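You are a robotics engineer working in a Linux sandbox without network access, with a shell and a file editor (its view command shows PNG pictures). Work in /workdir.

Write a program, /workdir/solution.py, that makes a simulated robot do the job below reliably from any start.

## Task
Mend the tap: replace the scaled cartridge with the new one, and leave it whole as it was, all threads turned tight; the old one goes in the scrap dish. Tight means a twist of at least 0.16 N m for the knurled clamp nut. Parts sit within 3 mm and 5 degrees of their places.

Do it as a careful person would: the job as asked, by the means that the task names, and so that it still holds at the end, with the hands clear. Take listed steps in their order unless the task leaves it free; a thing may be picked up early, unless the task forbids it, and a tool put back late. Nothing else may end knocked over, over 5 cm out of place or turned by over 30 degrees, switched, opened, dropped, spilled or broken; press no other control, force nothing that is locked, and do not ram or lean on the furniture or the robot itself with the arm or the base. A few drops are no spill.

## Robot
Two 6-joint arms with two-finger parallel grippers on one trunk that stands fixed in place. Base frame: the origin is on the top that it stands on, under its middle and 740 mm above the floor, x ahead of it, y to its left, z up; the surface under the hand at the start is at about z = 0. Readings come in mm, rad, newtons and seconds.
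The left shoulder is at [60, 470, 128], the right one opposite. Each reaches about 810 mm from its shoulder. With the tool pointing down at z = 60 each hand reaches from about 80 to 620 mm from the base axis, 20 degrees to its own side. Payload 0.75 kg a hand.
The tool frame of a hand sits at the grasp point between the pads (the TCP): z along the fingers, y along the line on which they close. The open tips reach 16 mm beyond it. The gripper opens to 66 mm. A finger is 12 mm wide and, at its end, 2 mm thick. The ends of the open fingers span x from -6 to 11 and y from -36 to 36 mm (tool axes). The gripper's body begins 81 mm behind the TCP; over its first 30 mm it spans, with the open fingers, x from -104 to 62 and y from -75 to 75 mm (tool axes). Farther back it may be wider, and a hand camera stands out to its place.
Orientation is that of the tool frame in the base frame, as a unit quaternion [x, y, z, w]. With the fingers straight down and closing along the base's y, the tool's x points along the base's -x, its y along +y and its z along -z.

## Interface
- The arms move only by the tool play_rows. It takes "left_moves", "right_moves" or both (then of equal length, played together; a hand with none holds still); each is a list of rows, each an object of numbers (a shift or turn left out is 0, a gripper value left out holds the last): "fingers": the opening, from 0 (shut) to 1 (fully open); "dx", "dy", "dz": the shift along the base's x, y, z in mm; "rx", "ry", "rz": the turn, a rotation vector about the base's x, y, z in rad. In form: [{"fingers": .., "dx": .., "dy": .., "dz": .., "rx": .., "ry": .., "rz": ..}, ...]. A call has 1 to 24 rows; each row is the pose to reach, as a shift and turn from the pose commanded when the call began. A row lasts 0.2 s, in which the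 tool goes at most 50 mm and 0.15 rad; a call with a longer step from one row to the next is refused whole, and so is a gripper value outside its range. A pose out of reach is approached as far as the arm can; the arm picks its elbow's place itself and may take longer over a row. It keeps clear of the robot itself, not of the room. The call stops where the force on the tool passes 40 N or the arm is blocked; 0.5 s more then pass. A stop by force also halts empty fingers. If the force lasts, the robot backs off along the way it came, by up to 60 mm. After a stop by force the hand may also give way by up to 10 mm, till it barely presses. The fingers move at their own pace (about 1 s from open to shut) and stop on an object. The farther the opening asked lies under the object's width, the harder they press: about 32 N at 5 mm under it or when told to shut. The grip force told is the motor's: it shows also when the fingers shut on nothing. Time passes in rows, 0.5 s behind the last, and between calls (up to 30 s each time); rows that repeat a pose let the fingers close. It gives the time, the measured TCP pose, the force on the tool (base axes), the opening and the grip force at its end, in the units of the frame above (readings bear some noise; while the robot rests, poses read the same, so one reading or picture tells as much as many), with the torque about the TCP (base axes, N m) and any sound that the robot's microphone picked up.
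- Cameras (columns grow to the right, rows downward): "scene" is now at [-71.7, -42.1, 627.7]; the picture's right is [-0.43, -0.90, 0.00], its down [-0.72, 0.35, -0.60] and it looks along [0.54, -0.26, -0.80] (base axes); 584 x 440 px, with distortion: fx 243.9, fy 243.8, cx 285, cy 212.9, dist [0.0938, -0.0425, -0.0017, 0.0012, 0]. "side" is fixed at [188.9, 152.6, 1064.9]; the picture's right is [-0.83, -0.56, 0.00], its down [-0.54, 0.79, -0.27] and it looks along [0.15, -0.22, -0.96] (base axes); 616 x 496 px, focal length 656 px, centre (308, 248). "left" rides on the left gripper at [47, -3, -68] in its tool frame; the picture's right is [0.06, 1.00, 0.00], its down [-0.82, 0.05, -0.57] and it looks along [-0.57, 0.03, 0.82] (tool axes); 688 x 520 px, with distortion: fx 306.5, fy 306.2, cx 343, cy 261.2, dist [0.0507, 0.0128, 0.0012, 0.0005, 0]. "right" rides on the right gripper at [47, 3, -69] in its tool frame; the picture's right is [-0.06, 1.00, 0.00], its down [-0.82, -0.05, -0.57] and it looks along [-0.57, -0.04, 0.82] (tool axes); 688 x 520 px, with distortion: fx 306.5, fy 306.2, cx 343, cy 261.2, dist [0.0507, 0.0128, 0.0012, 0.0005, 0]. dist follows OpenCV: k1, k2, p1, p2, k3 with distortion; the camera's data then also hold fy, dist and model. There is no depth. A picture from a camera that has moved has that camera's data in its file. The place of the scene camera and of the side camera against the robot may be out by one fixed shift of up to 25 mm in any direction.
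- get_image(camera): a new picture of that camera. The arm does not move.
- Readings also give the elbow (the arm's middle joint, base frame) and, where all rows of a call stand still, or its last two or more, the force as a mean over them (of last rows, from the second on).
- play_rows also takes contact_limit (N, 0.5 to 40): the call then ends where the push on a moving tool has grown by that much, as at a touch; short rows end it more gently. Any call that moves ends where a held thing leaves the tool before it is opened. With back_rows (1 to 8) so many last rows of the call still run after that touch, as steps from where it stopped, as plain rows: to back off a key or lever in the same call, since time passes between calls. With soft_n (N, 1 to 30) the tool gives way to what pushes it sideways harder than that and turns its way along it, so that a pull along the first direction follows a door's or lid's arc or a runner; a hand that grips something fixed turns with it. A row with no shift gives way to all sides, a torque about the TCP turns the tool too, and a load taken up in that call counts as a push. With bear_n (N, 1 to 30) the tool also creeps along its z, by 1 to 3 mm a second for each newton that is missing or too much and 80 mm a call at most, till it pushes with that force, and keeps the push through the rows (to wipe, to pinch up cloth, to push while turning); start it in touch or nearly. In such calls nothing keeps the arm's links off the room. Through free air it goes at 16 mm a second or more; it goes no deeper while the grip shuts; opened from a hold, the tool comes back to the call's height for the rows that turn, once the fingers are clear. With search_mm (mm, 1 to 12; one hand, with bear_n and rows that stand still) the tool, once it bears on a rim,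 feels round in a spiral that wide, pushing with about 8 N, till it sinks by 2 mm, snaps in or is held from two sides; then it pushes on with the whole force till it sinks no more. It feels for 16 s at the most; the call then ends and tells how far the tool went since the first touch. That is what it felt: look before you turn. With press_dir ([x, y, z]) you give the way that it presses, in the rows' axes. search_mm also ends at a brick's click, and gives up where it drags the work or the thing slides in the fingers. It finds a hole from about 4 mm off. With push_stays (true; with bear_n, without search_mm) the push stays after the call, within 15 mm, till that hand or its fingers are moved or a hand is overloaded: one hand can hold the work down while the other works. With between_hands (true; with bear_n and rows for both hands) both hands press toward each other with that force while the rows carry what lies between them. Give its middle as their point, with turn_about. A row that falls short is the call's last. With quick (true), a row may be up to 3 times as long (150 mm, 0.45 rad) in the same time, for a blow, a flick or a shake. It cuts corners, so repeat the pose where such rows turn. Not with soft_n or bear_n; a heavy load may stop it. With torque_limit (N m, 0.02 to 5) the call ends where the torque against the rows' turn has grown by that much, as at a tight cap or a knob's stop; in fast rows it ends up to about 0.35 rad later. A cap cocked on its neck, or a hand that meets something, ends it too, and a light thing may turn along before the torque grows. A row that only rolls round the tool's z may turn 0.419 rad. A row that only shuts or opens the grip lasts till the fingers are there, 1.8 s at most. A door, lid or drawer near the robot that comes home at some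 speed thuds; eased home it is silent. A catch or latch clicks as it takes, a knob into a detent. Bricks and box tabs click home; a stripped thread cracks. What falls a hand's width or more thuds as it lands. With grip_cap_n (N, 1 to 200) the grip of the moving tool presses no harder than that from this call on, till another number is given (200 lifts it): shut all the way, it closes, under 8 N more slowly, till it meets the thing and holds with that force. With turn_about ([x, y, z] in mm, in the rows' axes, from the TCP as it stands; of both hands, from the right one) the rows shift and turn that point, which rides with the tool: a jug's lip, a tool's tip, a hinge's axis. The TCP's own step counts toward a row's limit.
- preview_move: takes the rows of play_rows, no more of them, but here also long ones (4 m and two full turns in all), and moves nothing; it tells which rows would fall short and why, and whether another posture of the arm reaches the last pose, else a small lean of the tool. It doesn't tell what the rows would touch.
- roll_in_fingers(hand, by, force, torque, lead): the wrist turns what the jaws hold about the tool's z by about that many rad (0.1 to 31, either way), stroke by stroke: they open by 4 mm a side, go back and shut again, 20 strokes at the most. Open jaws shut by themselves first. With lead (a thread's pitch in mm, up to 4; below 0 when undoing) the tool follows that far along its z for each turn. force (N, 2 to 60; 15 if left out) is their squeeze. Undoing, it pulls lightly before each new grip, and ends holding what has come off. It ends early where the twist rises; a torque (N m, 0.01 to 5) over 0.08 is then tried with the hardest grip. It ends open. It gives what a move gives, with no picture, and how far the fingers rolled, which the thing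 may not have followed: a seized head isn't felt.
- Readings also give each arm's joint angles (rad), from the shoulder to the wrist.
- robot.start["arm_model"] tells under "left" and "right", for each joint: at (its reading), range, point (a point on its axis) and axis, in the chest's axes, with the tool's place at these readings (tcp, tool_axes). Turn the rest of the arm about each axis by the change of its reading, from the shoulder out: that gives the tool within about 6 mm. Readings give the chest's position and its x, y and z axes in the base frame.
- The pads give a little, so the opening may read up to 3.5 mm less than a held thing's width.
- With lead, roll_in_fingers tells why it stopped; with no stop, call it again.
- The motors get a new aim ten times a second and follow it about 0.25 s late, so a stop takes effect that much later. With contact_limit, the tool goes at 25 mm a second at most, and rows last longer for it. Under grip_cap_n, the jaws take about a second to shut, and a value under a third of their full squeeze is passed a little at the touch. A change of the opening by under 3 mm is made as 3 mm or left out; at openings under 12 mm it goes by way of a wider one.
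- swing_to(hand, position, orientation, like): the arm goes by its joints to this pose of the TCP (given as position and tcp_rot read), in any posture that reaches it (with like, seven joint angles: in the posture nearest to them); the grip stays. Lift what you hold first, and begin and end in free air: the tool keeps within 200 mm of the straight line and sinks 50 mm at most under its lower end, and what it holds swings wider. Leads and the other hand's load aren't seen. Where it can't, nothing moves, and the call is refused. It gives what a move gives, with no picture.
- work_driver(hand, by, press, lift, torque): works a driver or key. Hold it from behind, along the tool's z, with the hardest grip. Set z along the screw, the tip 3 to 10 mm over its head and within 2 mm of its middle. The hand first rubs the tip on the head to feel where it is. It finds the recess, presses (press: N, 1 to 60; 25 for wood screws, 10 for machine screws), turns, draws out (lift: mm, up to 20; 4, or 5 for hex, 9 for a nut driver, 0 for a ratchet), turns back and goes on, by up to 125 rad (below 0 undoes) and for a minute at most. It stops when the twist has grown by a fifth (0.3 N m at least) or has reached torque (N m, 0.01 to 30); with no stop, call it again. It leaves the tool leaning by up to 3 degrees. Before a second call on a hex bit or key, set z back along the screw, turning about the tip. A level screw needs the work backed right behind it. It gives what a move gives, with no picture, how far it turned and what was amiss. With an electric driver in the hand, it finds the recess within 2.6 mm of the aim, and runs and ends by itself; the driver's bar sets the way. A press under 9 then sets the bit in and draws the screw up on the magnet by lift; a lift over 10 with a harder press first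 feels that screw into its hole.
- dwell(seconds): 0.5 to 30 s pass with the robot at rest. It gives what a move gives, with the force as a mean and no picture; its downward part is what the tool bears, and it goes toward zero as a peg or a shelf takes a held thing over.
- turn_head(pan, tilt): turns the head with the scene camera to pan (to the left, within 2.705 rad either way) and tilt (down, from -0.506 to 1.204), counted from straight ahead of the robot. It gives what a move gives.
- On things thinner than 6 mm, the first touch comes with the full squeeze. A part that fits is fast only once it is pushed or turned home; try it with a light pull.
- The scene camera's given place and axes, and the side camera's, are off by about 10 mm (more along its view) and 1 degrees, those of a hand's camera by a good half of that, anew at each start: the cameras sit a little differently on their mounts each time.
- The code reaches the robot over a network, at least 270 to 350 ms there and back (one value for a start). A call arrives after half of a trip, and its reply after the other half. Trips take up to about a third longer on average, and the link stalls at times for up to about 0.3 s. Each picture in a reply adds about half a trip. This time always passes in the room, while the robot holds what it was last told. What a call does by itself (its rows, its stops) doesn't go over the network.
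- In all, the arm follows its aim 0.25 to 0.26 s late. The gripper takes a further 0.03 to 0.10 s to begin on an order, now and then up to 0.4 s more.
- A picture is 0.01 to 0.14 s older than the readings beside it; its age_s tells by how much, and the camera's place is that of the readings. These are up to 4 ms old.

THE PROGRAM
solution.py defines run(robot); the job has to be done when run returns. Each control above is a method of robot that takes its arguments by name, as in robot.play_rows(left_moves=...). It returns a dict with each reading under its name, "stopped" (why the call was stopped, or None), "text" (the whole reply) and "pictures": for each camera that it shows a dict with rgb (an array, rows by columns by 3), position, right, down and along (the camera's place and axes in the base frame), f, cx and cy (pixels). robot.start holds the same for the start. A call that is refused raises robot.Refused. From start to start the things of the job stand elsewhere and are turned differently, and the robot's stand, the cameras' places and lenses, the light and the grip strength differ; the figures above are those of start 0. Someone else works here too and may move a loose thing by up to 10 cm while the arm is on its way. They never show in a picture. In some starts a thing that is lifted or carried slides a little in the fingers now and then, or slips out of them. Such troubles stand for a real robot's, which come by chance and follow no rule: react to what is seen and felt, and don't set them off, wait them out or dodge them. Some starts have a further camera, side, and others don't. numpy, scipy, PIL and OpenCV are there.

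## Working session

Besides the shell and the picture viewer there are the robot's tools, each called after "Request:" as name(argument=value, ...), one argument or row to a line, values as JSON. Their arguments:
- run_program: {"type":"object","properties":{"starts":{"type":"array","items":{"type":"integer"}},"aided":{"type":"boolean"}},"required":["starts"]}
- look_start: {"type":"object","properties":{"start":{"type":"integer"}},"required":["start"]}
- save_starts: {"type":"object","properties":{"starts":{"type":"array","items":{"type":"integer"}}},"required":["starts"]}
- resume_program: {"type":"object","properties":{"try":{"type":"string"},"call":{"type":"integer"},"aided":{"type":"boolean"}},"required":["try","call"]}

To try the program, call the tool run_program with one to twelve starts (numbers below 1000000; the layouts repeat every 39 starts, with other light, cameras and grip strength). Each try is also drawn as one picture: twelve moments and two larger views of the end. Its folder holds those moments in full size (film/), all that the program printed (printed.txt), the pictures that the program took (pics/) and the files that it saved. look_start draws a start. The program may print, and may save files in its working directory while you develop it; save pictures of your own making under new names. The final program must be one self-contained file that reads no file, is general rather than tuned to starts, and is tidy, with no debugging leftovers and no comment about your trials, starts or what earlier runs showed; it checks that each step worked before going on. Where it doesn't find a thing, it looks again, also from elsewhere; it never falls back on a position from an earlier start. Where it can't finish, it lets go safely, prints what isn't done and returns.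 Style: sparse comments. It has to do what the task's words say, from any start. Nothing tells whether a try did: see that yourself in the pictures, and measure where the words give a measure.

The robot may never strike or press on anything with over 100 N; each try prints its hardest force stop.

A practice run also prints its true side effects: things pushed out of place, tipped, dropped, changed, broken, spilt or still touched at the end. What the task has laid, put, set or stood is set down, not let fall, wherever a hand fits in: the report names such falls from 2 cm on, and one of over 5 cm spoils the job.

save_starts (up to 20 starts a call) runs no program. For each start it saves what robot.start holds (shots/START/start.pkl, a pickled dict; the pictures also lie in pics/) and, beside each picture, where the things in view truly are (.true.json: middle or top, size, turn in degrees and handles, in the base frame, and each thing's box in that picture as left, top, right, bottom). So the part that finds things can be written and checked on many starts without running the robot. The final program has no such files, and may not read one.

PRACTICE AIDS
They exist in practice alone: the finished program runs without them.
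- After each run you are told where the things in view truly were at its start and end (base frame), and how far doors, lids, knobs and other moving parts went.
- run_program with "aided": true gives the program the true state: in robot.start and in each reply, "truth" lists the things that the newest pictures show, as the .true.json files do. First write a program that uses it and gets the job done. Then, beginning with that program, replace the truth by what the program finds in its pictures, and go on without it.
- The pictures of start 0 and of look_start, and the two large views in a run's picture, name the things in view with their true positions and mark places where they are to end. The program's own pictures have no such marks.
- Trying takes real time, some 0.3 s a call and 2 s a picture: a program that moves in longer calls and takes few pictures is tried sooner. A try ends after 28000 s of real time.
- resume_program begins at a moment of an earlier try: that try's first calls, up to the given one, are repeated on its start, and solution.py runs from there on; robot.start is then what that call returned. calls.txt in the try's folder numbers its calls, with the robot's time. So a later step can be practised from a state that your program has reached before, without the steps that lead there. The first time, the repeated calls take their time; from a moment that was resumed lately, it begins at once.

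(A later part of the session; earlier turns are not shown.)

```bash
cd /workdir && ls && ls dev src runs && wc -l src/*.py && cat dev/build.sh && cat dev/wrap.py
```

```text
__pycache__
dev
pics
runs
shots
solution.py
src
start0
dev:
D.pkl
all.py
an1.py
an2.py
an3.py
an4.py
an5.py
an6.py
base.py
build.sh
circ.py
circ2.py
col.py
e1.py
ed.py
ih.py
kin.py
lag.py
lag2.py
lag3.py
lib.py
m.png
m1.png
mkck.py
mont.py
stiff.py
stiff2.py
stiff3.py
t1.py
t2.py
t3.py
t4.py
t5.py
t6.py
t7.py
tab.py
v.py
vis0.py
wrap.py
x1.py
x2.py
x3.py

runs:
003_start0
004_start0
005_start0
006_start0
007_start0
008_start0
009_start0
010_start0
011_start0
011_start10
011_start22
012_start1
013_start1
014_start1
015_start1
016_start1
017_start1
018_start1
019_start1

src:
a_base.py
b_see.py
c_parts.py
d_plan.py
e_job.py
f_job.py
  285 src/a_base.py
  274 src/b_see.py
  144 src/c_parts.py
   80 src/d_plan.py
  268 src/e_job.py
  438 src/f_job.py
 1489 total
#!/bin/bash
# build.sh [checkpoint] [experiment.py]  -> dev build of solution.py
cd /workdir
cat src/*.py dev/wrap.py > solution.py
echo "RESUME = '${1:+/workdir/$1}'" >> solution.py
[ -n "$2" ] && cat $2 >> solution.py
python3 -m py_compile solution.py && wc -l solution.py


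import pickle as _pk, time as _tm, traceback as _tb, os as _os, io as _io
class _Rec:
    def __init__(s, robot):
        s._r = robot; s.start = robot.start; s.Refused = robot.Refused; s.log = []; s.t = robot.start.get('t', 0); s.npic = 0; s.truth = {}; s.now = {}; s.n0 = 0; s.job = None; s.pics = []
        s._tr(robot.start)
    def _tr(s, r):
        if r.get('truth'): s.now = {t['name']: t for t in r['truth'] if 'centre' in t}
    def __getattr__(s, name):
        def f(**k):
            r = getattr(s._r, name)(**k); s._tr(r); s.t = r.get('t', s.t)
            d = dict(r)
            if r.get('pictures'):
                s.npic += 1
                d['pictures'] = {c: {a: (cv2.imencode('.png', b)[1] if a == 'rgb' else b) for a, b in p.items()} for c, p in r['pictures'].items()}
                d['state'] = _dumps(s.job)
            s.log.append((name, k, d))
            return r
        return f
def _dumps(o):
    class P(_pk.Pickler):
        def persistent_id(s, x):
            if isinstance(x, _Rec): return 'REC'
            if isinstance(x, Picture): return 'NONE'
            if isinstance(x, type) and globals().get(x.__name__) is x and x.__name__ in ('Job', 'Arm', 'Survey', 'Part'): return x.__name__
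    b = _io.BytesIO(); P(b).dump(o); return b.getvalue()
def _loads(b):
    class U(_pk.Unpickler):
        def persistent_load(s, x): return None if x == 'NONE' else globals().get(x)
    return U(_io.BytesIO(b)).load()
def dbg(*a):
    print(f'{REC.n0 + len(REC.log):4d} p{REC.npic:<3d}', *[np.round(x, 2) if isinstance(x, (float, np.floating)) else x for x in a])
TN = {'tap': 'mixer tap body', 'lever': 'tap lever', 'shroud': 'chrome shroud', 'limiter ring': 'heat limiter ring', 'clamp nut': 'knurled clamp nut', 'old cartridge': 'scaled cartridge'}
def tru(*parts):
    for p in parts:
        t = REC.now.get(TN.get(p.name, p.name))
        if t:
            c = np.array(t['centre'][:2]); a = np.radians(t['yaw'])
            c = c + {'tap': 32.5, 'lever': 36}.get(p.name, 0) * np.array([np.cos(a), np.sin(a)])
            dbg('      T', p.name, c.round(1), 'z', t['foot_top_z'], 'yaw', t['yaw'], 'tilt', t['tilt'])
_steps = Job.steps
def _wrapped(job):
    REC.job = job
    def mk(i, name, step):
        def f():
            dbg('==', i, name, 't', round(REC.t), 'real', round(_tm.time() - T0))
            open(f'ck{i:02d}_{REC.n0 + len(REC.log)}.pkl', 'wb').write(_dumps((job, REC.n0 + len(REC.log), i, REC.truth)))
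            return step()
        return f
    return [(name, mk(i, name, step)) for i, (name, step) in enumerate(_steps(job))][FIRST:LAST]
Job.steps = _wrapped
_run = run
FIRST, LAST = 0, None
def run(robot):
    np.set_printoptions(precision=2, suppress=True, linewidth=200)
    global REC, T0, FIRST
    REC = _Rec(robot); T0 = _tm.time()
    if robot.start.get('t', 0) > 0 and RESUME:
        got = _loads(open(RESUME, 'rb').read())
        job, REC.n0, FIRST, REC.truth = (_loads(got[1]), got[2], got[3], {}) if got[0] == 'state' else got
        fresh = {p.name: p for p in make_parts()}
        for p in job.parts:
            for k, v in fresh[p.name].__dict__.items():
                if k not in ('on_tap', 'pose') and not (k == 'lost' and hasattr(p, k)): setattr(p, k, v)
        def init(s, robot):
            s.around = None; s.__dict__.update(job.__dict__)
        Job.__init__ = init
    try: _run(REC)
    except Exception: print(_tb.format_exc())
    print('real', round(_tm.time() - T0), 'cpu', round(_tm.process_time()), 'calls', len(REC.log), 'pics', REC.npic, 't', round(REC.t))
    _pk.dump((robot.start, REC.log), open('log.pkl', 'wb'))
```

```bash
cd /workdir && cat src/a_base.py
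```

```text
from contextlib import contextmanager, suppress
from functools import partial

import cv2
import numpy as np
from scipy.spatial.transform import Rotation

UP = np.array([0.0, 0.0, 1.0])
FULL_OPEN = 66.0
TIP = 16.0


class Trouble(Exception):
    """The job can't go on."""


class Mishap(Trouble):
    """A step went wrong and may be tried again."""


def turn(axis, angle):
    """Rotation matrices about a base axis (0, 1, 2) for any array of angles."""
    angle = np.asarray(angle, float)
    i, j = (axis + 1) % 3, (axis + 2) % 3
    m = np.zeros(angle.shape + (3, 3))
    m[..., axis, axis] = 1
    m[..., i, i] = m[..., j, j] = np.cos(angle)
    m[..., j, i] = np.sin(angle)
    m[..., i, j] = -m[..., j, i]
    return m


def from_rotvec(v):
    return cv2.Rodrigues(np.asarray(v, float))[0]


def to_rotvec(m):
    return Rotation.from_matrix(m).as_rotvec()


def norm(v):
    return np.linalg.norm(v, axis=-1)


def unit(v):
    return v / (norm(v)[..., None] + 1e-12)


def wrap(angle):
    return (angle + np.pi) % (2 * np.pi) - np.pi


def frame(position=(0, 0, 0), rotation=np.eye(3)):
    position, rotation = np.asarray(position, float), np.asarray(rotation, float)
    m = np.zeros(np.broadcast_shapes(position.shape[:-1], rotation.shape[:-2]) + (4, 4))
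    m[..., :3, :3], m[..., :3, 3], m[..., 3, 3] = rotation, position, 1
    return m


def flat(x, y, yaw, z=0.0):
    return frame((x, y, z), turn(2, yaw))


def shifted(pose, by):
    return frame(pose[..., :3, 3] + by, pose[..., :3, :3])


def nudged(pose, six):
    return pose @ frame(six[:3], from_rotvec(six[3:]))


def apply(pose, points):
    return np.asarray(points, float) @ np.swapaxes(pose[..., :3, :3], -1, -2) + pose[..., None, :3, 3]


def heading(v):
    return np.arctan2(v[..., 1], v[..., 0])


def downward(yaw, tilt=0.0):
    """Tool axes: camera looking towards yaw, fingers leaning that way by tilt."""
    return turn(2, yaw) @ turn(1, np.pi - np.asarray(tilt))


def camera_pose(shot):
    u, _, v = np.linalg.svd(np.array([shot["right"], shot["down"], shot["along"]], float).T)
    return frame(shot["position"], u @ v)


class Arm:
    """Kinematics and motion of one arm. Joint vectors are true angles: reading + offset."""

    JOINTS = [0, 1, 3, 4, 5, 6]
    STIFFNESS = 1e3 * np.array([43, 290, 320, 10, 50, 10])

    def __init__(self, robot, side):
        self.robot, self.side = robot, side
        model = robot.start["arm_model"][side]
        point = np.array(model["point"]) + robot.start["chest position"]
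        at = np.array(model["at"])[self.JOINTS]
        self.limits = np.array(model["range"])[self.JOINTS]
        self.sense = np.sign(model["axis"][0][2])
        self.shoulder = point[1]
        upper = point[3] - point[1]
        self.upper = norm(upper)
        self.crook = np.arcsin(upper @ turn(2, self.sense * at[0])[:, 0] / self.upper) - at[1]
        self.fore = norm(point[5] - point[3])
        self.hand = norm(np.array(model["tcp"]) - model["point"][5])
        self.given_mount = np.linalg.inv(self.tool(at)) @ camera_pose(robot.start["pictures"][side])
        self.offset, self.sag = np.zeros(6), np.zeros(6)
        self.take(robot.start)
        self.command = self.tool(self.reading)

    def links(self, q):
        """Elbow, wrist and tool frame."""
        q = np.moveaxis(np.asarray(q, float), -1, 0)
        base = turn(2, self.sense * q[0])
        elbow = self.shoulder + self.upper * (base @ turn(1, q[1] + self.crook))[..., 2]
        fore = base @ turn(1, q[1] + q[2] - np.pi / 2)
        wrist = elbow + self.fore * fore[..., 0]
        axes = fore @ turn(0, self.sense * q[3]) @ turn(1, q[4]) @ turn(0, self.sense * q[5]) @ turn(1, np.pi / 2)
        return elbow, wrist, frame(wrist + self.hand * axes[..., 2], axes)

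    def tool(self, q):
        return self.links(q)[2]

    def joints(self, pose, roll=0.0):
        """Inverse kinematics; a pose out of reach gives a straight elbow."""
        w = pose[..., :3, 3] - self.hand * pose[..., :3, 2] - self.shoulder
        yaw, d = heading(w), norm(w)
        bend = np.arccos(np.clip((d * d - self.upper**2 - self.fore**2) / (2 * self.upper * self.fore), -1, 1))
        lean = np.arccos(w[..., 2] / d) - np.arctan2(self.fore * np.sin(bend), self.upper + self.fore * np.cos(bend))
        fore = turn(2, yaw) @ turn(1, lean + bend - np.pi / 2)
        m = np.swapaxes(fore, -1, -2) @ pose[..., :3, :3] @ turn(1, -np.pi / 2)
        last = self.sense * np.arctan2(m[..., 0, 1], m[..., 0, 2])
        return np.stack([self.sense * yaw, lean - self.crook, bend + self.crook,
                         self.sense * np.arctan2(m[..., 1, 0], -m[..., 2, 0]),
                         np.arccos(np.clip(m[..., 0, 0], -1, 1)), roll + wrap(last - roll)], -1)

    def spare(self, q):
        """Distance from the joint limits, the straight elbow and the straight wrist."""
        low, high = self.limits.T.copy()
        low[2], low[3], high[3], low[4] = self.crook + 0.15, -1.5, 1.5, 0.3
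        return np.minimum(q - self.offset - low, high - q + self.offset).min(-1)

    @property
    def q(self):
        return self.reading + self.offset

    @property
    def pose(self):
        return self.tool(self.q)

    def take(self, reply):
        q = np.array(reply[self.side + "_joint angles"])[self.JOINTS]
        # The position reading is finer than the joint readings.
        here = self.tool(q)[:3, 3]
        jac = (self.tool(q + 1e-4 * np.eye(6))[:, :3, 3] - here).T / 1e-4
        miss = np.array(reply[self.side + "_position"]) - here
        self.reading = q + jac.T @ np.linalg.solve(jac @ jac.T + 150**2 * np.eye(3), miss)
        self.width = reply[self.side + "_gripper_width"]
        self.squeeze = reply[self.side + "_finger_force"]
        self.force = np.array(reply.get(self.side + "_mean force", reply[self.side + "_wrist_force"]))
        self.moment = np.array(reply[self.side + "_moment"])

    def band(self, q):
        """How far a command has to lead each joint before friction lets it move."""
        reach = norm((self.tool(q)[:3, 3] - self.shoulder)[:2])
        return np.array([1.6, 0.023 * reach, 5.2, 2.0, 2.0, 2.0]) * 1e-3

    def sides(self):
        """Where the command lies within each joint's band, from -1 to 1."""
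        return np.clip((self.joints(self.command, self.reading[5]) - self.reading - self.sag) / self.band(self.q), -1, 1)

    def swing(self, pose):
        """Goes to a pose as it is read; from then on the command is known."""
        like = np.insert(self.joints(pose), 2, 0.0)
        reply = self.robot.swing_to(hand=self.side, position=pose[:3, 3].tolist(), like=like.tolist(),
                                    orientation=Rotation.from_matrix(pose[:3, :3]).as_quat().tolist())
        self.take(reply)
        self.command = self.tool(self.reading) if reply["stopped"] else pose

    def play(self, commands, fingers=None, **options):
        """Sends commanded tool poses as rows; returns why the call stopped, or None."""
        rows, spin = [], np.zeros(3)
        for pose in commands:
            v = to_rotvec(pose[:3, :3] @ self.command[:3, :3].T)
            spin = min(v, v - 2 * np.pi * unit(v), key=lambda w: norm(w - spin))
            values = np.r_[pose[:3, 3] - self.command[:3, 3], spin]
            rows.append(dict(zip(("dx", "dy", "dz", "rx", "ry", "rz"), map(float, values))))
            if fingers is not None:
                rows[-1]["fingers"] = float(np.clip(fingers / FULL_OPEN, 0, 1))
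        reply = self.robot.play_rows(**{self.side + "_moves": rows}, **options)
        self.take(reply)
        self.command = self.tool(self.reading) if reply["stopped"] else commands[-1]
        if reply["stopped"]:
            dbg("   STOP", reply["stopped"], "|", reply["text"][:300])
        return reply["stopped"]

    def obey(self, commands, fingers=None):
        """Sends commanded joint vectors, one a row."""
        for i in range(0, len(commands), 24):
            stopped = self.play(list(self.tool(commands[i:i + 24])), fingers)
            if stopped:
                raise Mishap("the " + self.side + " arm stopped: " + stopped)

    def follow(self, path, fingers=None):
        """Runs along joint vectors, one a row, leading each joint by its friction band."""
        side, mark, commands = self.sides(), self.q, []
        for q in path:
            moves = np.abs(q - mark) > 8e-4
            side, mark = np.where(moves, np.sign(q - mark), side), np.where(moves, q, mark)
            commands.append(mark - self.offset + self.sag + self.band(q) * side)
        self.obey(commands + commands[-1:] * 2, fingers)
        self.sag = np.clip(self.sag + mark - self.q, -0.05, 0.05)

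    def sweep(self, *stops):
        """Rows through joint vectors, straight in joint space, eased at both ends."""
        path = np.concatenate([stops[:1]] + [np.linspace(a, b, 13)[1:] for a, b in zip(stops, stops[1:])])
        poses = self.tool(path)
        shift = norm(np.diff(poses[:, :3, 3], axis=0))
        angle = norm(to_rotvec(poses[1:, :3, :3] @ np.swapaxes(poses[:-1, :3, :3], 1, 2)))
        rows = np.r_[0, np.cumsum(np.maximum(shift / 30, angle / 0.11) + 1e-6)]
        n = int(np.ceil(rows[-1]))
        pace = np.r_[0.5, np.ones(n - 1), 0.35, 0.15] if n > 1 else np.ones(1)
        return list(np.array([np.interp(np.cumsum(pace) / pace.sum() * rows[-1], rows, q) for q in path.T]).T)

    def slide(self, pose, step=10.0):
        """Moves the tool in a straight line."""
        here = self.pose
        way, spin = pose[:3, 3] - here[:3, 3], to_rotvec(pose[:3, :3] @ here[:3, :3].T)
        n = max(1, int(np.ceil(max(norm(way) / step, norm(spin) / 0.08))))
        self.follow([self.joints(frame(here[:3, 3] + way * t, from_rotvec(spin * t) @ here[:3, :3]), self.q[5])
                     for t in np.arange(1, n + 1) / n])

    def settle(self, pose, point, across=0.5, height=1.0):
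        """Comes down in free air till a point of the tool is where the pose has it."""
        point = np.r_[point, 1]
        for n in range(9):
            miss = (pose @ point - self.pose @ point)[:3]
            spin = to_rotvec(pose[:3, :3] @ self.pose[:3, :3].T)
            dbg("      settle", n, miss, np.degrees(spin))
            if norm(miss[:2]) < across + 0.08 * n and abs(miss[2]) < height and norm(spin) < 0.03:
                return
            if norm(miss[:2]) > 5 or norm(spin) > 0.03 or not -9 < miss[2] < height:
                self.slide(shifted(pose, 4 * UP))
                continue
            near = self.tool(self.q + 1e-4 * np.eye(6))
            jac = np.c_[(near @ point - self.pose @ point)[:, :3],
                        40 * to_rotvec(near[:, :3, :3] @ self.pose[:3, :3].T)].T / 1e-4
            dq = np.linalg.solve(jac, np.eye(6)[2] * miss[2] * 0.85 * (miss[2] < -height))
            # Sideways corrections are left to the joints with the least friction.
            light = [0, 3, 4, 5]
            if norm(miss[:2]) > 0.7 * across:
                dq[light] += 0.8 * np.linalg.lstsq(jac[:, light], np.r_[miss[:2], 0, 40 * spin], rcond=None)[0]
            self.follow([self.q + dq])

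    def drive(self, way, longest=4.0):
        """Goes straight up (1) or down (-1) step by step, and yields the force that holds the tool back."""
        line, side = shifted(self.pose, -self.pose[2, 3] * UP), self.sides()
        lag, load, step = 0.0, 0.0, min(4.0, longest)
        while True:
            height = self.pose[2, 3]
            path = self.joints(shifted(line, np.outer(height + way * step * np.array([0, 0.5, 1, 1]), UP)), self.q[5])
            side = np.where(np.abs(path[2] - path[0]) > 1e-4 * step, np.sign(path[2] - path[0]), side)
            # The lag is taken up by bending each joint as an upright force does, so nothing pushes sideways.
            lever = way * (self.tool(self.q + 1e-4 * np.eye(6))[:, 2, 3] - height) / 1e-4
            bend = lever / self.STIFFNESS
            self.obey(path[1:] - self.offset + self.sag + self.band(self.q) * side + load * bend)
            lag = max(0.0, lag + step - way * (self.pose[2, 3] - height))
            load, step = lag / (lever @ bend), min(2 * step if lag < 3 else 3.5, longest)
            dbg("      drive", load, "went", height - self.pose[2, 3], self.pose[:3, 3], "F", self.force, self.width)
            yield max(load, abs(self.force[2]) - 6)

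    def relax(self):
        """Takes the push off."""
        self.play([self.tool(self.reading + self.sag)] * 2)

    def roll(self, angle, step=0.4, **options):
        """Turns the last joint alone, clockwise as seen from behind the tool."""
        angles = np.linspace(0, angle, int(np.ceil(abs(angle) / step)) + 1)[1:]
        return self.play(list(self.command @ frame(rotation=turn(2, np.r_[angles, angle]))), **options)

    def grip(self, opening, force=200):
        self.play([self.command] * 3, fingers=opening, grip_cap_n=force)
```

```bash
cd /workdir && cat src/b_see.py src/c_parts.py
```

```text
BOARD_TOP = 8.0
BOARD_HALF = np.array([165.0, 340.0])
BOARD_COLOUR = np.array([96.0, 120.0, 103.0], np.float32)
PLATE_TOP = 21.7
PLATE_HALF = np.array([74.8, 59.8])
AXIS_ON_PLATE = -20.0
# Outline of a finger as its camera sees it: tool x, distance from the pad, tool z.
FINGER = np.array([[22, 80, -30], [22, 30, -30], [16.9, 26.2, -30], [9.2, 0.1, 16], [-0.8, 0, 15.6], [-24.4, 6.6, -50]])


def greenness(rgb):
    return rgb[..., 1] - (rgb[..., 0] + rgb[..., 2]) / 2


def sample(image, uv):
    shape = uv.shape[:-1]
    uv = uv.reshape(-1, 2).astype(np.float32)
    grid = np.resize(uv, (len(uv) // 4096 + 1, min(4096, len(uv) + 1), 2))
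    values = cv2.remap(image, grid, None, cv2.INTER_LINEAR, borderMode=cv2.BORDER_REPLICATE)
    return values.reshape((-1,) + image.shape[2:])[:len(uv)].reshape(shape + image.shape[2:])


def grid(*axes):
    return np.stack(np.meshgrid(*axes, indexing="ij"), -1)


class Picture:
    """A picture in colours scaled to those of the board, with the camera's model."""

    def __init__(self, shot, arm=None):
        self.shot, self.arm, self.colours = shot, arm, {}
        if arm:
            self.reading, self.width = arm.reading, arm.width
        rgb = cv2.GaussianBlur(shot["rgb"].astype(np.float32), (0, 0), 0.8)
        some = rgb[::4, ::4].reshape(-1, 3)
        level = some.mean(1)
        board = some[(level > 45) & (greenness(some) > 0.11 * level) & (np.abs(some[:, 2] / (some[:, 1] + 1) - 0.78) < 0.22)]
        self.rgb = rgb * BOARD_COLOUR / np.median(board, 0) if len(board) > 200 else rgb
        self.green = greenness(self.rgb)
        self.grey = self.rgb.mean(2)
        self.root = np.sqrt(self.rgb + 10)
        self.free = np.ones(self.grey.shape, np.float32)
        self.camera = camera_pose(shot)

    def project(self, points, camera=None):
        camera = self.camera if camera is None else camera
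        p = (points - camera[:3, 3]) @ camera[:3, :3]
        depth = np.maximum(p[..., 2], 1.0)
        x, y = p[..., 0] / depth, p[..., 1] / depth
        k1, k2, p1, p2, k3 = self.shot["dist"]
        r = np.minimum(x * x + y * y, 3.0)
        a = 1 + r * (k1 + r * (k2 + r * k3))
        return np.stack([self.shot["f"] * (x * a + 2 * p1 * x * y + p2 * (r + 2 * x * x)) + self.shot["cx"],
                         self.shot["fy"] * (y * a + p1 * (r + 2 * y * y) + 2 * p2 * x * y) + self.shot["cy"]], -1)

    def likeness(self, colour):
        """How much each pixel is of a colour, from 0 to 1."""
        if colour not in self.colours:
            r, g, b = np.moveaxis(self.rgb, -1, 0) / (self.grey + 8)
            green = np.minimum(g - (r + b) / 2 - 0.05, g - r) / 0.06
            amount = {"green": green, "not green": 1 - green,
                      "white": np.minimum(1 - green, np.minimum((self.grey - 55) / 20, (0.45 - np.abs(r - b)) / 0.15)),
                      "tan": np.minimum(np.minimum(r - b - 0.08, r - g + 0.02), 0.35 - r + g) / 0.06,
                      "red": np.minimum(r - g - 0.3, 0.35 - g + b) / 0.2,
                      "brass": np.minimum(g - b - 0.25, r - g + 0.15) / 0.2,
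                      "blue": (b - np.maximum(r, g) - 0.08) / 0.15}[colour]
            self.colours[colour] = np.clip(amount, 0, 1).astype(np.float32)
        return self.colours[colour]

    def shows(self, uv):
        return sample(self.free, uv) > 0.5

    def mask_fingers(self, mount):
        free = np.zeros(self.grey.shape, np.uint8)
        free[3:-3, 3:-3] = 1
        if self.arm:
            for side in (-1, 1):
                corners = finger_outline(self.width, side)
                line = np.concatenate([np.linspace(a, b, 8) for a, b in zip(corners, corners[1:])])
                uv = np.clip(self.project(line, mount), -2000, 2000)
                uv = np.r_[uv, [[uv[-1, 0], 2000], [side * 2000, 2000], [side * 2000, uv[0, 1]]]].astype(np.int32)
                cv2.fillPoly(free, [uv], 0)
                cv2.polylines(free, [uv], True, 0, 5)
        self.free = free.astype(np.float32)

    def normals(self, points, outward, along, camera):
        """Pixels of edge points, and the edge's normals in the picture."""
        uv = self.project(points, camera)
        normal = unit(self.project(points + 0.2 * along, camera) - uv)[:, ::-1] * (1, -1)
        side = np.sign(((self.project(points + 0.2 * outward, camera) - uv) * normal).sum(1))
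        return uv, normal * side[:, None]

    def find_edges(self, channel, uv, normal, reach, least):
        """The strongest rise of a channel along each normal, and the grey before and behind it."""
        steps = np.arange(-np.ceil(reach.max()) - 3, np.ceil(reach.max()) + 3.1, 0.5)
        line = uv[:, None] + normal[:, None] * steps[:, None]
        along = normal[:, None, ::-1] * (1, -1)
        profile = np.mean([sample(channel, line + along * k) for k in range(-2, 3)], 0)
        rise, steps = profile[:, 6:] - profile[:, :-6], steps[3:-3]
        best = np.where(np.abs(steps) <= reach[:, None], rise, -np.inf).argmax(1)
        a, b, c = (rise[np.arange(len(uv)), best + k] for k in (-1, 0, 1))
        found = uv + normal * (steps[best] + 0.25 * np.clip((a - c) / np.minimum(a - 2 * b + c, -1e-6), -2, 2))[:, None]
        good = (b > least) & (b >= a) & (b >= c)
        return found, good, sample(self.grey, found - 2.5 * normal), sample(self.grey, found + 2.5 * normal)

    def find_rectangle(self, half, height, green_inside, yaws):
        """Searches the work top for a rectangle that is green only inside, or only outside."""
        step = 3.0
        spots = grid(np.arange(60, 660, step), np.arange(-560, 560, step), [height])[:, :, 0]
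        uv = self.project(spots)
        rgb = sample(self.rgb, uv)
        level = rgb.mean(-1) + 5
        green = np.clip(greenness(rgb) / level / 0.08 - 1, -1, 1)
        if not green_inside:
            plain = (np.ptp(rgb, axis=-1) < 0.45 * level) & (level < 135)
            green = np.where((green < 0) & ~plain, -0.1, green)
        green = (green * self.shows(uv)).astype(np.float32)
        span = np.arange(-np.ceil(norm(half) / step) - 6, np.ceil(norm(half) / step) + 7) * step
        best = (-1.0, None)
        for yaw in yaws:
            inside = (half - np.abs(grid(span, span) @ turn(2, yaw)[:2, :2])).min(-1)
            kernel = np.clip(inside / step, -1, 1) * (np.abs(inside) < 15) * (1 if green_inside else -1)
            score = cv2.filter2D(green, -1, (kernel / np.abs(kernel).sum()).astype(np.float32),
                                 borderType=cv2.BORDER_CONSTANT)
            if score.max() > best[0]:
                best = score.max(), np.r_[spots.reshape(-1, 3)[score.argmax(), :2], yaw]
        return best


def in_sight(points, picture, blockers, margin=-0.15):
    shown = np.ones(len(points), bool)
    for part, pose in blockers:
        back = np.linalg.inv(pose)
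        shown &= ~part.hides(apply(back, points), apply(back, picture.camera[None, :3, 3])[0], margin)
    return shown


def finger_outline(width, side):
    return (FINGER + (0, width / 2, 0)) * (1, side, 1)


def rectangle_outline(half, top, eye, count):
    """Points, outward and edge directions of the outline of a slab on the board, seen from eye."""
    points, outward = [], []
    for out in np.array([(1, 0), (0, 1), (-1, 0), (0, -1)]):
        line = half * (out + np.linspace(-0.96, 0.96, count)[:, None] * out[::-1])
        points.append(np.c_[line, np.full(count, BOARD_TOP if (eye[:2] - half * out) @ out > 0 else top)])
        outward += [np.r_[out, 0]] * count
    return np.vstack(points), np.array(outward), np.cross(UP, outward)


class Survey:
    """Kalman filter of the joints' offsets, the cameras' mounts and the places of board and tap."""

    OFFSET = {"left": slice(0, 6), "right": slice(12, 18)}
    MOUNT = {"left": slice(6, 12), "right": slice(18, 24)}
    HEAD, BOARD, PLATE, SWAY = slice(24, 30), slice(30, 33), slice(33, 36), slice(36, 42)
    HAND_DOUBT = [0.025] * 6 + [7.0] * 3 + [0.007] * 3
    DOUBT = np.array(HAND_DOUBT * 2 + [20.0] * 3 + [0.02] * 3 + [60.0, 60.0, 0.3] * 2 + [8e-4] * 6)

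    def __init__(self):
        self.x = np.zeros(len(self.DOUBT))
        self.cov = np.diag(self.DOUBT**2)

    @property
    def board(self):
        return flat(*self.x[self.BOARD])

    @property
    def tap(self):
        return flat(*self.x[self.PLATE]) @ flat(AXIS_ON_PLATE, 0, 0)

    def doubt_tap(self, mm):
        self.cov[self.PLATE, self.PLATE] += np.diag([mm, mm, mm / 100])**2

    def mount(self, arm, x=None):
        return nudged(arm.given_mount, (self.x if x is None else x)[self.MOUNT[arm.side]])

    def cameras(self, picture, x):
        """The camera's pose in the base, and in the frames of the things it is checked on."""
        arm = picture.arm
        if arm:
            mount = self.mount(arm, x)
            camera = arm.tool(picture.reading + x[self.OFFSET[arm.side]] + x[self.SWAY]) @ mount
        else:
            mount = camera = nudged(camera_pose(picture.shot), x[self.HEAD])
        return {"base": camera, "fingers": mount, "board": np.linalg.inv(flat(*x[self.BOARD])) @ camera,
                "plate": np.linalg.inv(flat(*x[self.PLATE])) @ camera}

    def place(self, picture):
        cameras = self.cameras(picture, self.x)
        picture.camera = cameras["base"]
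        picture.mask_fingers(cameras["fingers"])
        return cameras

    def outline(self, picture, thing, camera):
        if thing == "board":
            points, outward, along = rectangle_outline(BOARD_HALF, BOARD_TOP, camera[:3, 3], 40)
            return points, -outward, along
        if thing == "plate":
            return rectangle_outline(PLATE_HALF, PLATE_TOP, camera[:3, 3], 25)
        points, outward, along = [], [], []
        for side in (-1, 1):
            corners = finger_outline(picture.width, side)
            for i, first, last, out in ((2, 0.7, 0.95, (1, 0, 0)), (3, 0.2, 0.8, (0, -side, 0)), (4, 0.08, 0.55, (0, -side, 0))):
                way = corners[i + 1] - corners[i]
                points += list(corners[i] + np.linspace(first, last, 6)[:, None] * way)
                outward += [out] * 6
                along += [unit(way)] * 6
        return np.array(points), np.array(outward, float), np.array(along)

    def misses(self, picture, marks):
        """How far the marked points lie from where they are seen, and how that changes with the state."""
        def at(x):
            cameras = self.cameras(picture, x)
            return np.concatenate([((picture.project(points, cameras[thing]) - uv) * normal).sum(1)
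                                   for thing, (points, uv, normal) in marks.items()])
        miss, steps = at(self.x), 1e-3 * self.DOUBT
        return miss, np.array([at(self.x + step) - miss for step in np.diag(steps)]).T / steps

    def correct(self, picture, marks, prior, noise):
        mean, cov = prior
        for _ in range(3):
            miss, jac = self.misses(picture, marks)
            weight = 1 / (noise**2 + 2 * miss**2)
            known = np.linalg.inv(cov)
            self.cov = np.linalg.inv(known + jac.T @ (weight[:, None] * jac))
            self.x = self.x - self.cov @ (jac.T @ (weight * miss) + known @ (self.x - mean))

    def marks(self, picture, things, least_reach, blockers):
        """Edges found near where the things' outlines should be, and the share of each that agrees."""
        cameras, marks, shares = self.place(picture), {}, {}
        for thing in things:
            points, outward, along = self.outline(picture, thing, cameras[thing])
            uv, normal = picture.normals(points, outward, along, cameras[thing])
            jac = self.misses(picture, {thing: (points, uv, normal)})[1]
            reach = np.clip(3 * np.sqrt(((jac @ self.cov) * jac).sum(1)), least_reach, 25)
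            if thing == "fingers":
                found, good, before, _ = picture.find_edges(np.minimum(picture.grey, 95), uv, normal, reach, 14)
                shown, good = np.ones(len(uv), bool), good & (before < 70)
            else:
                found, good, before, behind = picture.find_edges(picture.green, uv, normal, reach, 4)
                shown = picture.shows(uv) & picture.shows(found)
                shown &= in_sight(apply(picture.camera @ np.linalg.inv(cameras[thing]), points), picture, blockers, 1.5)
                good &= shown & ((thing == "plate") | (before > 0.9 * behind))
            marks[thing] = points[good], found[good], normal[good]
            shares[thing] = (good & (norm(found - uv) < 1.5)).sum(), shown.sum()
        return marks, shares

    def update(self, picture, things=("board", "plate"), guess=None, blockers=()):
        """Takes in a picture. Returns how many outline points of each thing agree, of how many in view."""
        self.x[self.SWAY] = self.cov[self.SWAY] = self.cov[:, self.SWAY] = 0
        self.cov[self.SWAY, self.SWAY] = np.diag(self.DOUBT[self.SWAY]**2)
        prior = self.x.copy(), self.cov.copy()
        if guess:
            self.place(picture)
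            marks = {}
            for thing, pose in guess.items():
                camera = np.linalg.inv(flat(*pose)) @ picture.camera
                points, outward, along = self.outline(picture, thing, camera)
                marks[thing] = (points, *picture.normals(points, outward, along, camera))
            self.correct(picture, marks, prior, 25.0)
        for least_reach, noise in ((6, 6.0), (4, 3.0), (3, 1.5), (2.5, 1.0)):
            self.correct(picture, self.marks(picture, things, least_reach, blockers)[0], prior, noise)
        if picture.arm:
            picture.arm.offset = self.x[self.OFFSET[picture.arm.side]] + self.x[self.SWAY]
        return self.marks(picture, things, 2.5, blockers)[1]

    def search_plate(self, picture):
        self.place(picture)
        yaws = self.x[self.PLATE][2] + np.radians(np.arange(-90, 90, 4))
        return picture.find_rectangle(PLATE_HALF, (BOARD_TOP + PLATE_TOP) / 2, False, yaws)


def circle(radius, z, count):
    return radius * turn(2, np.linspace(0, 2 * np.pi, count, endpoint=False))[..., 0] + z * UP


class Part:
    """A round part, with its frame in the middle of its underside.

    solid: radius, bottom and top of its stacked cylinders; limb: the same, after a distance along x.
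    edges: radius and height of circles that show; faces: the same, with the colour seen from above.
    seat: height of the underside on the tap; tip: how far above that the fingertips hold it.
    entry: height of the underside at which it meets its first close fit.
    ledge: radius and height at which fingertips can push it down.
    """

    def __init__(self, name, solid, edges=(), faces=(), seat=0, tip=0, entry=0, ledge=None, limb=()):
        self.name, self.edges, self.faces, self.seat, self.tip, self.entry = name, edges, faces, seat, tip, entry
        self.ledge = ledge
        self.solid, self.limb = np.array(solid, float), np.array(limb, float).reshape(-1, 4)
        self.blocks = np.vstack([np.insert(self.solid, 0, 0, 1), self.limb])
        self.radius, self.height = self.solid[:, 0].max(), self.solid[:, 2].max()
        self.posts = np.array([(x, 0, radius, top) for x, radius, _, top in self.blocks])
        # The pose is counted from the tap while the part is on it.
        self.on_tap, self.pose, self.lost = False, None, False

    def put_on_tap(self):
        self.on_tap, self.pose = True, flat(0, 0, 0, self.seat)

    def hides(self, points, eye, margin=-0.15):
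        ray = eye - points
        hidden = np.zeros(len(points), bool)
        for x, radius, bottom, top in self.blocks:
            start = points[:, :2] - (x, 0)
            nearest = -(start * ray[:, :2]).sum(1) / ((ray[:, :2]**2).sum(1) + 1e-9)
            ends = np.sort((np.array([[bottom + 0.2], [top - 0.2]]) - points[:, 2]) / (ray[:, 2] + 1e-9), 0)
            t = np.clip(nearest, np.maximum(ends[0], 0), ends[1])
            hidden |= (ends[1] > 0) & (norm(start + t[:, None] * ray[:, :2]) < radius + margin)
        return hidden

    def outline(self, pose, eye):
        """Points and directions of the edges that show from eye."""
        eye = (eye - pose[:3, 3]) @ pose[:3, :3]
        points = [circle(radius, z, int(12 + 2 * radius)) for radius, z in self.edges]
        along = [unit(np.cross(UP, ring)) for ring in points]
        for radius, bottom, top in self.solid:
            if norm(eye[:2]) > 1.05 * radius and top - bottom > 5:
                z = np.linspace(bottom + 1.5, top - 1.5, int((top - bottom) / 4))
                for side in (-1, 1):
                    out = turn(2, heading(eye) + side * np.arccos(radius / norm(eye[:2])))[:, 0]
                    points.append(radius * out + z[:, None] * UP)
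                    along.append(np.tile(UP, (len(z), 1)))
        points, along = np.vstack(points), np.vstack(along)
        shown = ~self.hides(points, eye)
        return apply(pose, points[shown]), along[shown] @ pose[:3, :3].T

    def match(self, picture, pose, moves, pivot, others=()):
        """Scores the outline after each move (a shift and a turn about the pivot)."""
        eye = picture.camera[:3, 3]
        points, along = self.outline(pose, eye)
        shown = in_sight(points, picture, others)
        if shown.sum() < 8:
            return np.zeros(len(moves))
        points, along = points[shown], along[shown]
        normal = picture.normals(points, unit(np.cross(along, points - eye)), along, picture.camera)[1]
        uv = picture.project(points + moves[:, None, :3] + np.cross(moves[:, None, 3:], points - pivot))
        apart = np.sort(np.abs(((uv - uv[len(uv) // 2]) * normal).sum(-1)).max(1))
        across = normal * np.clip(0.6 * apart[min(len(apart) - 1, 4)], 1.0, 4.0)
        contrast = norm(sample(picture.root, uv + across) - sample(picture.root, uv - across))
        shown = picture.shows(uv)
        return (shown * contrast / (contrast + 1.0)).sum(1) / np.maximum(shown.sum(1), 0.5 * len(points) + 1)

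    def fit(self, picture, pose, ways, pivot=None, first=9, others=()):
        """Searches along the ways (each the largest move), finer and finer. Returns the pose and its score."""
        ways, count = np.array(ways, float), first
        pivot = pose[:3, 3] if pivot is None else pivot
        while True:
            steps = grid(*[np.linspace(-1, 1, count)] * len(ways)).reshape(-1, len(ways))
            scores = self.match(picture, pose, steps @ ways, pivot, others) - 1e-4 * norm(steps)
            move = steps[scores.argmax()] @ ways
            pose = frame(pivot + move[:3], from_rotvec(move[3:])) @ frame(-pivot) @ pose
            pivot = pivot + move[:3]
            ways, count = ways * 2.4 / (count - 1), 5
            if np.abs(ways[:, :3]).max() < 0.08:
                return pose, scores.max()

    def colour_match(self, picture, poses, rings=None):
        """For each pose, how well the faces' colours agree, and how much of them is in view."""
        agree, shown = [], []
        for radius, z, colour in rings or self.faces:
            uv = picture.project(apply(poses, circle(radius, z, 12)))
            shown.append(picture.shows(uv))
            agree.append(sample(picture.likeness(colour), uv) * shown[-1])
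        return np.mean(agree, (0, -1)) / np.maximum(np.mean(shown, (0, -1)), 0.4), np.mean(shown, (0, -1))

    def search(self, pictures, places):
        """Scores places for the part standing there, with the board round it."""
        poses, total, views = frame(places), 0.0, 0.0
        for picture in pictures:
            agree, shown = self.colour_match(picture, poses)
            round_it = self.colour_match(picture, poses, [(self.radius + 5, self.solid[0, 2], "green")])[0]
            total, views = total + shown * agree * np.minimum(0.3 + round_it, 0.8 + 0.2 * round_it), views + shown
        return total / np.maximum(views, 0.6 + 0.1 * len(pictures))


def lever_turn(picture, pose):
    """By how much the lever is turned from the pose, told by the red and the blue dot on it; else zero."""
    span = np.arange(-16, 16.1, 0.25)
    points = grid(span, span, [24.3])[:, :, 0]
    rgb = sample(picture.rgb, picture.project(apply(pose, points)))
    dots = []
    for channel in (0, 2):
        tint = (rgb[..., channel] - np.delete(rgb, channel, -1).max(-1)) / (rgb.mean(-1) + 25)
        peaks = cv2.GaussianBlur(tint, (0, 0), 5) - cv2.GaussianBlur(tint, (0, 0), 16)
        peaks[norm(points[..., :2]) > 12] = 0
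        near = norm(points - points.reshape(-1, 3)[peaks.argmax()]) < 5.5
        low, high = np.percentile(tint[near], (25, 90))
        if high - low < 0.1:
            return 0.0
        dots.append(points[near & (tint > (low + high) / 2)].mean(0))
    return wrap(heading(dots[0] - dots[1]) + np.pi / 2) if 11 < norm(dots[0] - dots[1]) < 15.5 else 0.0


def make_cartridge(name, body, boss):
    return Part(name, [(15, 0, 36), (10, 36, 51), (5, 51, 74)], [(15, 0), (15, 36), (10, 36), (10, 51), (5, 51), (5, 74)],
                [(12.5, 36, body), (12.5, 26, body), (7.5, 51, boss), (2, 73, "brass")],
                seat=98, tip=24, entry=116, ledge=(12, 36))


def make_parts():
    return [
        Part("tap", [(26, PLATE_TOP, 98), (19, 98, 116)], limb=[(x, 16, 76, 96) for x in range(36, 109, 12)]),
        Part("lever", [(24, 0, 20.5), (20, 20.5, 24.3)], [(24, 0), (24, 20.5), (20, 24.3)], [(15, 24.3, "not green")],
             seat=160, tip=4, entry=172, ledge=(8, 24.3), limb=[(x, 13, 14 + x / 6, 25 + x / 6) for x in range(26, 87, 10)]),
        Part("shroud", [(26, 0, 60.8), (25.6, 60.8, 61.4)], [(26, 0), (25.6, 61.4), (8.2, 61.4)],
             [(13, 61.4, "not green"), (22, 61.4, "not green")], seat=98, tip=30, entry=145, ledge=(15, 61.4)),
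        Part("limiter ring", [(14.9, 0, 8)], [(14.9, 0), (14.9, 8), (5.7, 8)], [(8, 8, "red"), (12.5, 8, "red")],
             seat=149, tip=3.5, entry=172, ledge=(9, 8)),
        Part("clamp nut", [(22.8, 0, 41.2)], [(22.8, 0), (22.8, 41.2), (11, 41.2)],
             [(14, 41, "brass"), (20, 41, "brass")], seat=104, tip=16, entry=116),
        Part("thrust collar", [(14.9, 0, 8)], [(14.9, 0), (14.9, 8), (10.9, 8)], [(13, 8, "white")],
             seat=134, tip=4, entry=149, ledge=(12, 8)),
        make_cartridge("old cartridge", "tan", "tan"), make_cartridge("new cartridge", "blue", "white"),
        Part("scrap dish", [(70, 0, 12)], faces=[(25, 4, "red"), (52, 20, "red")])]
```

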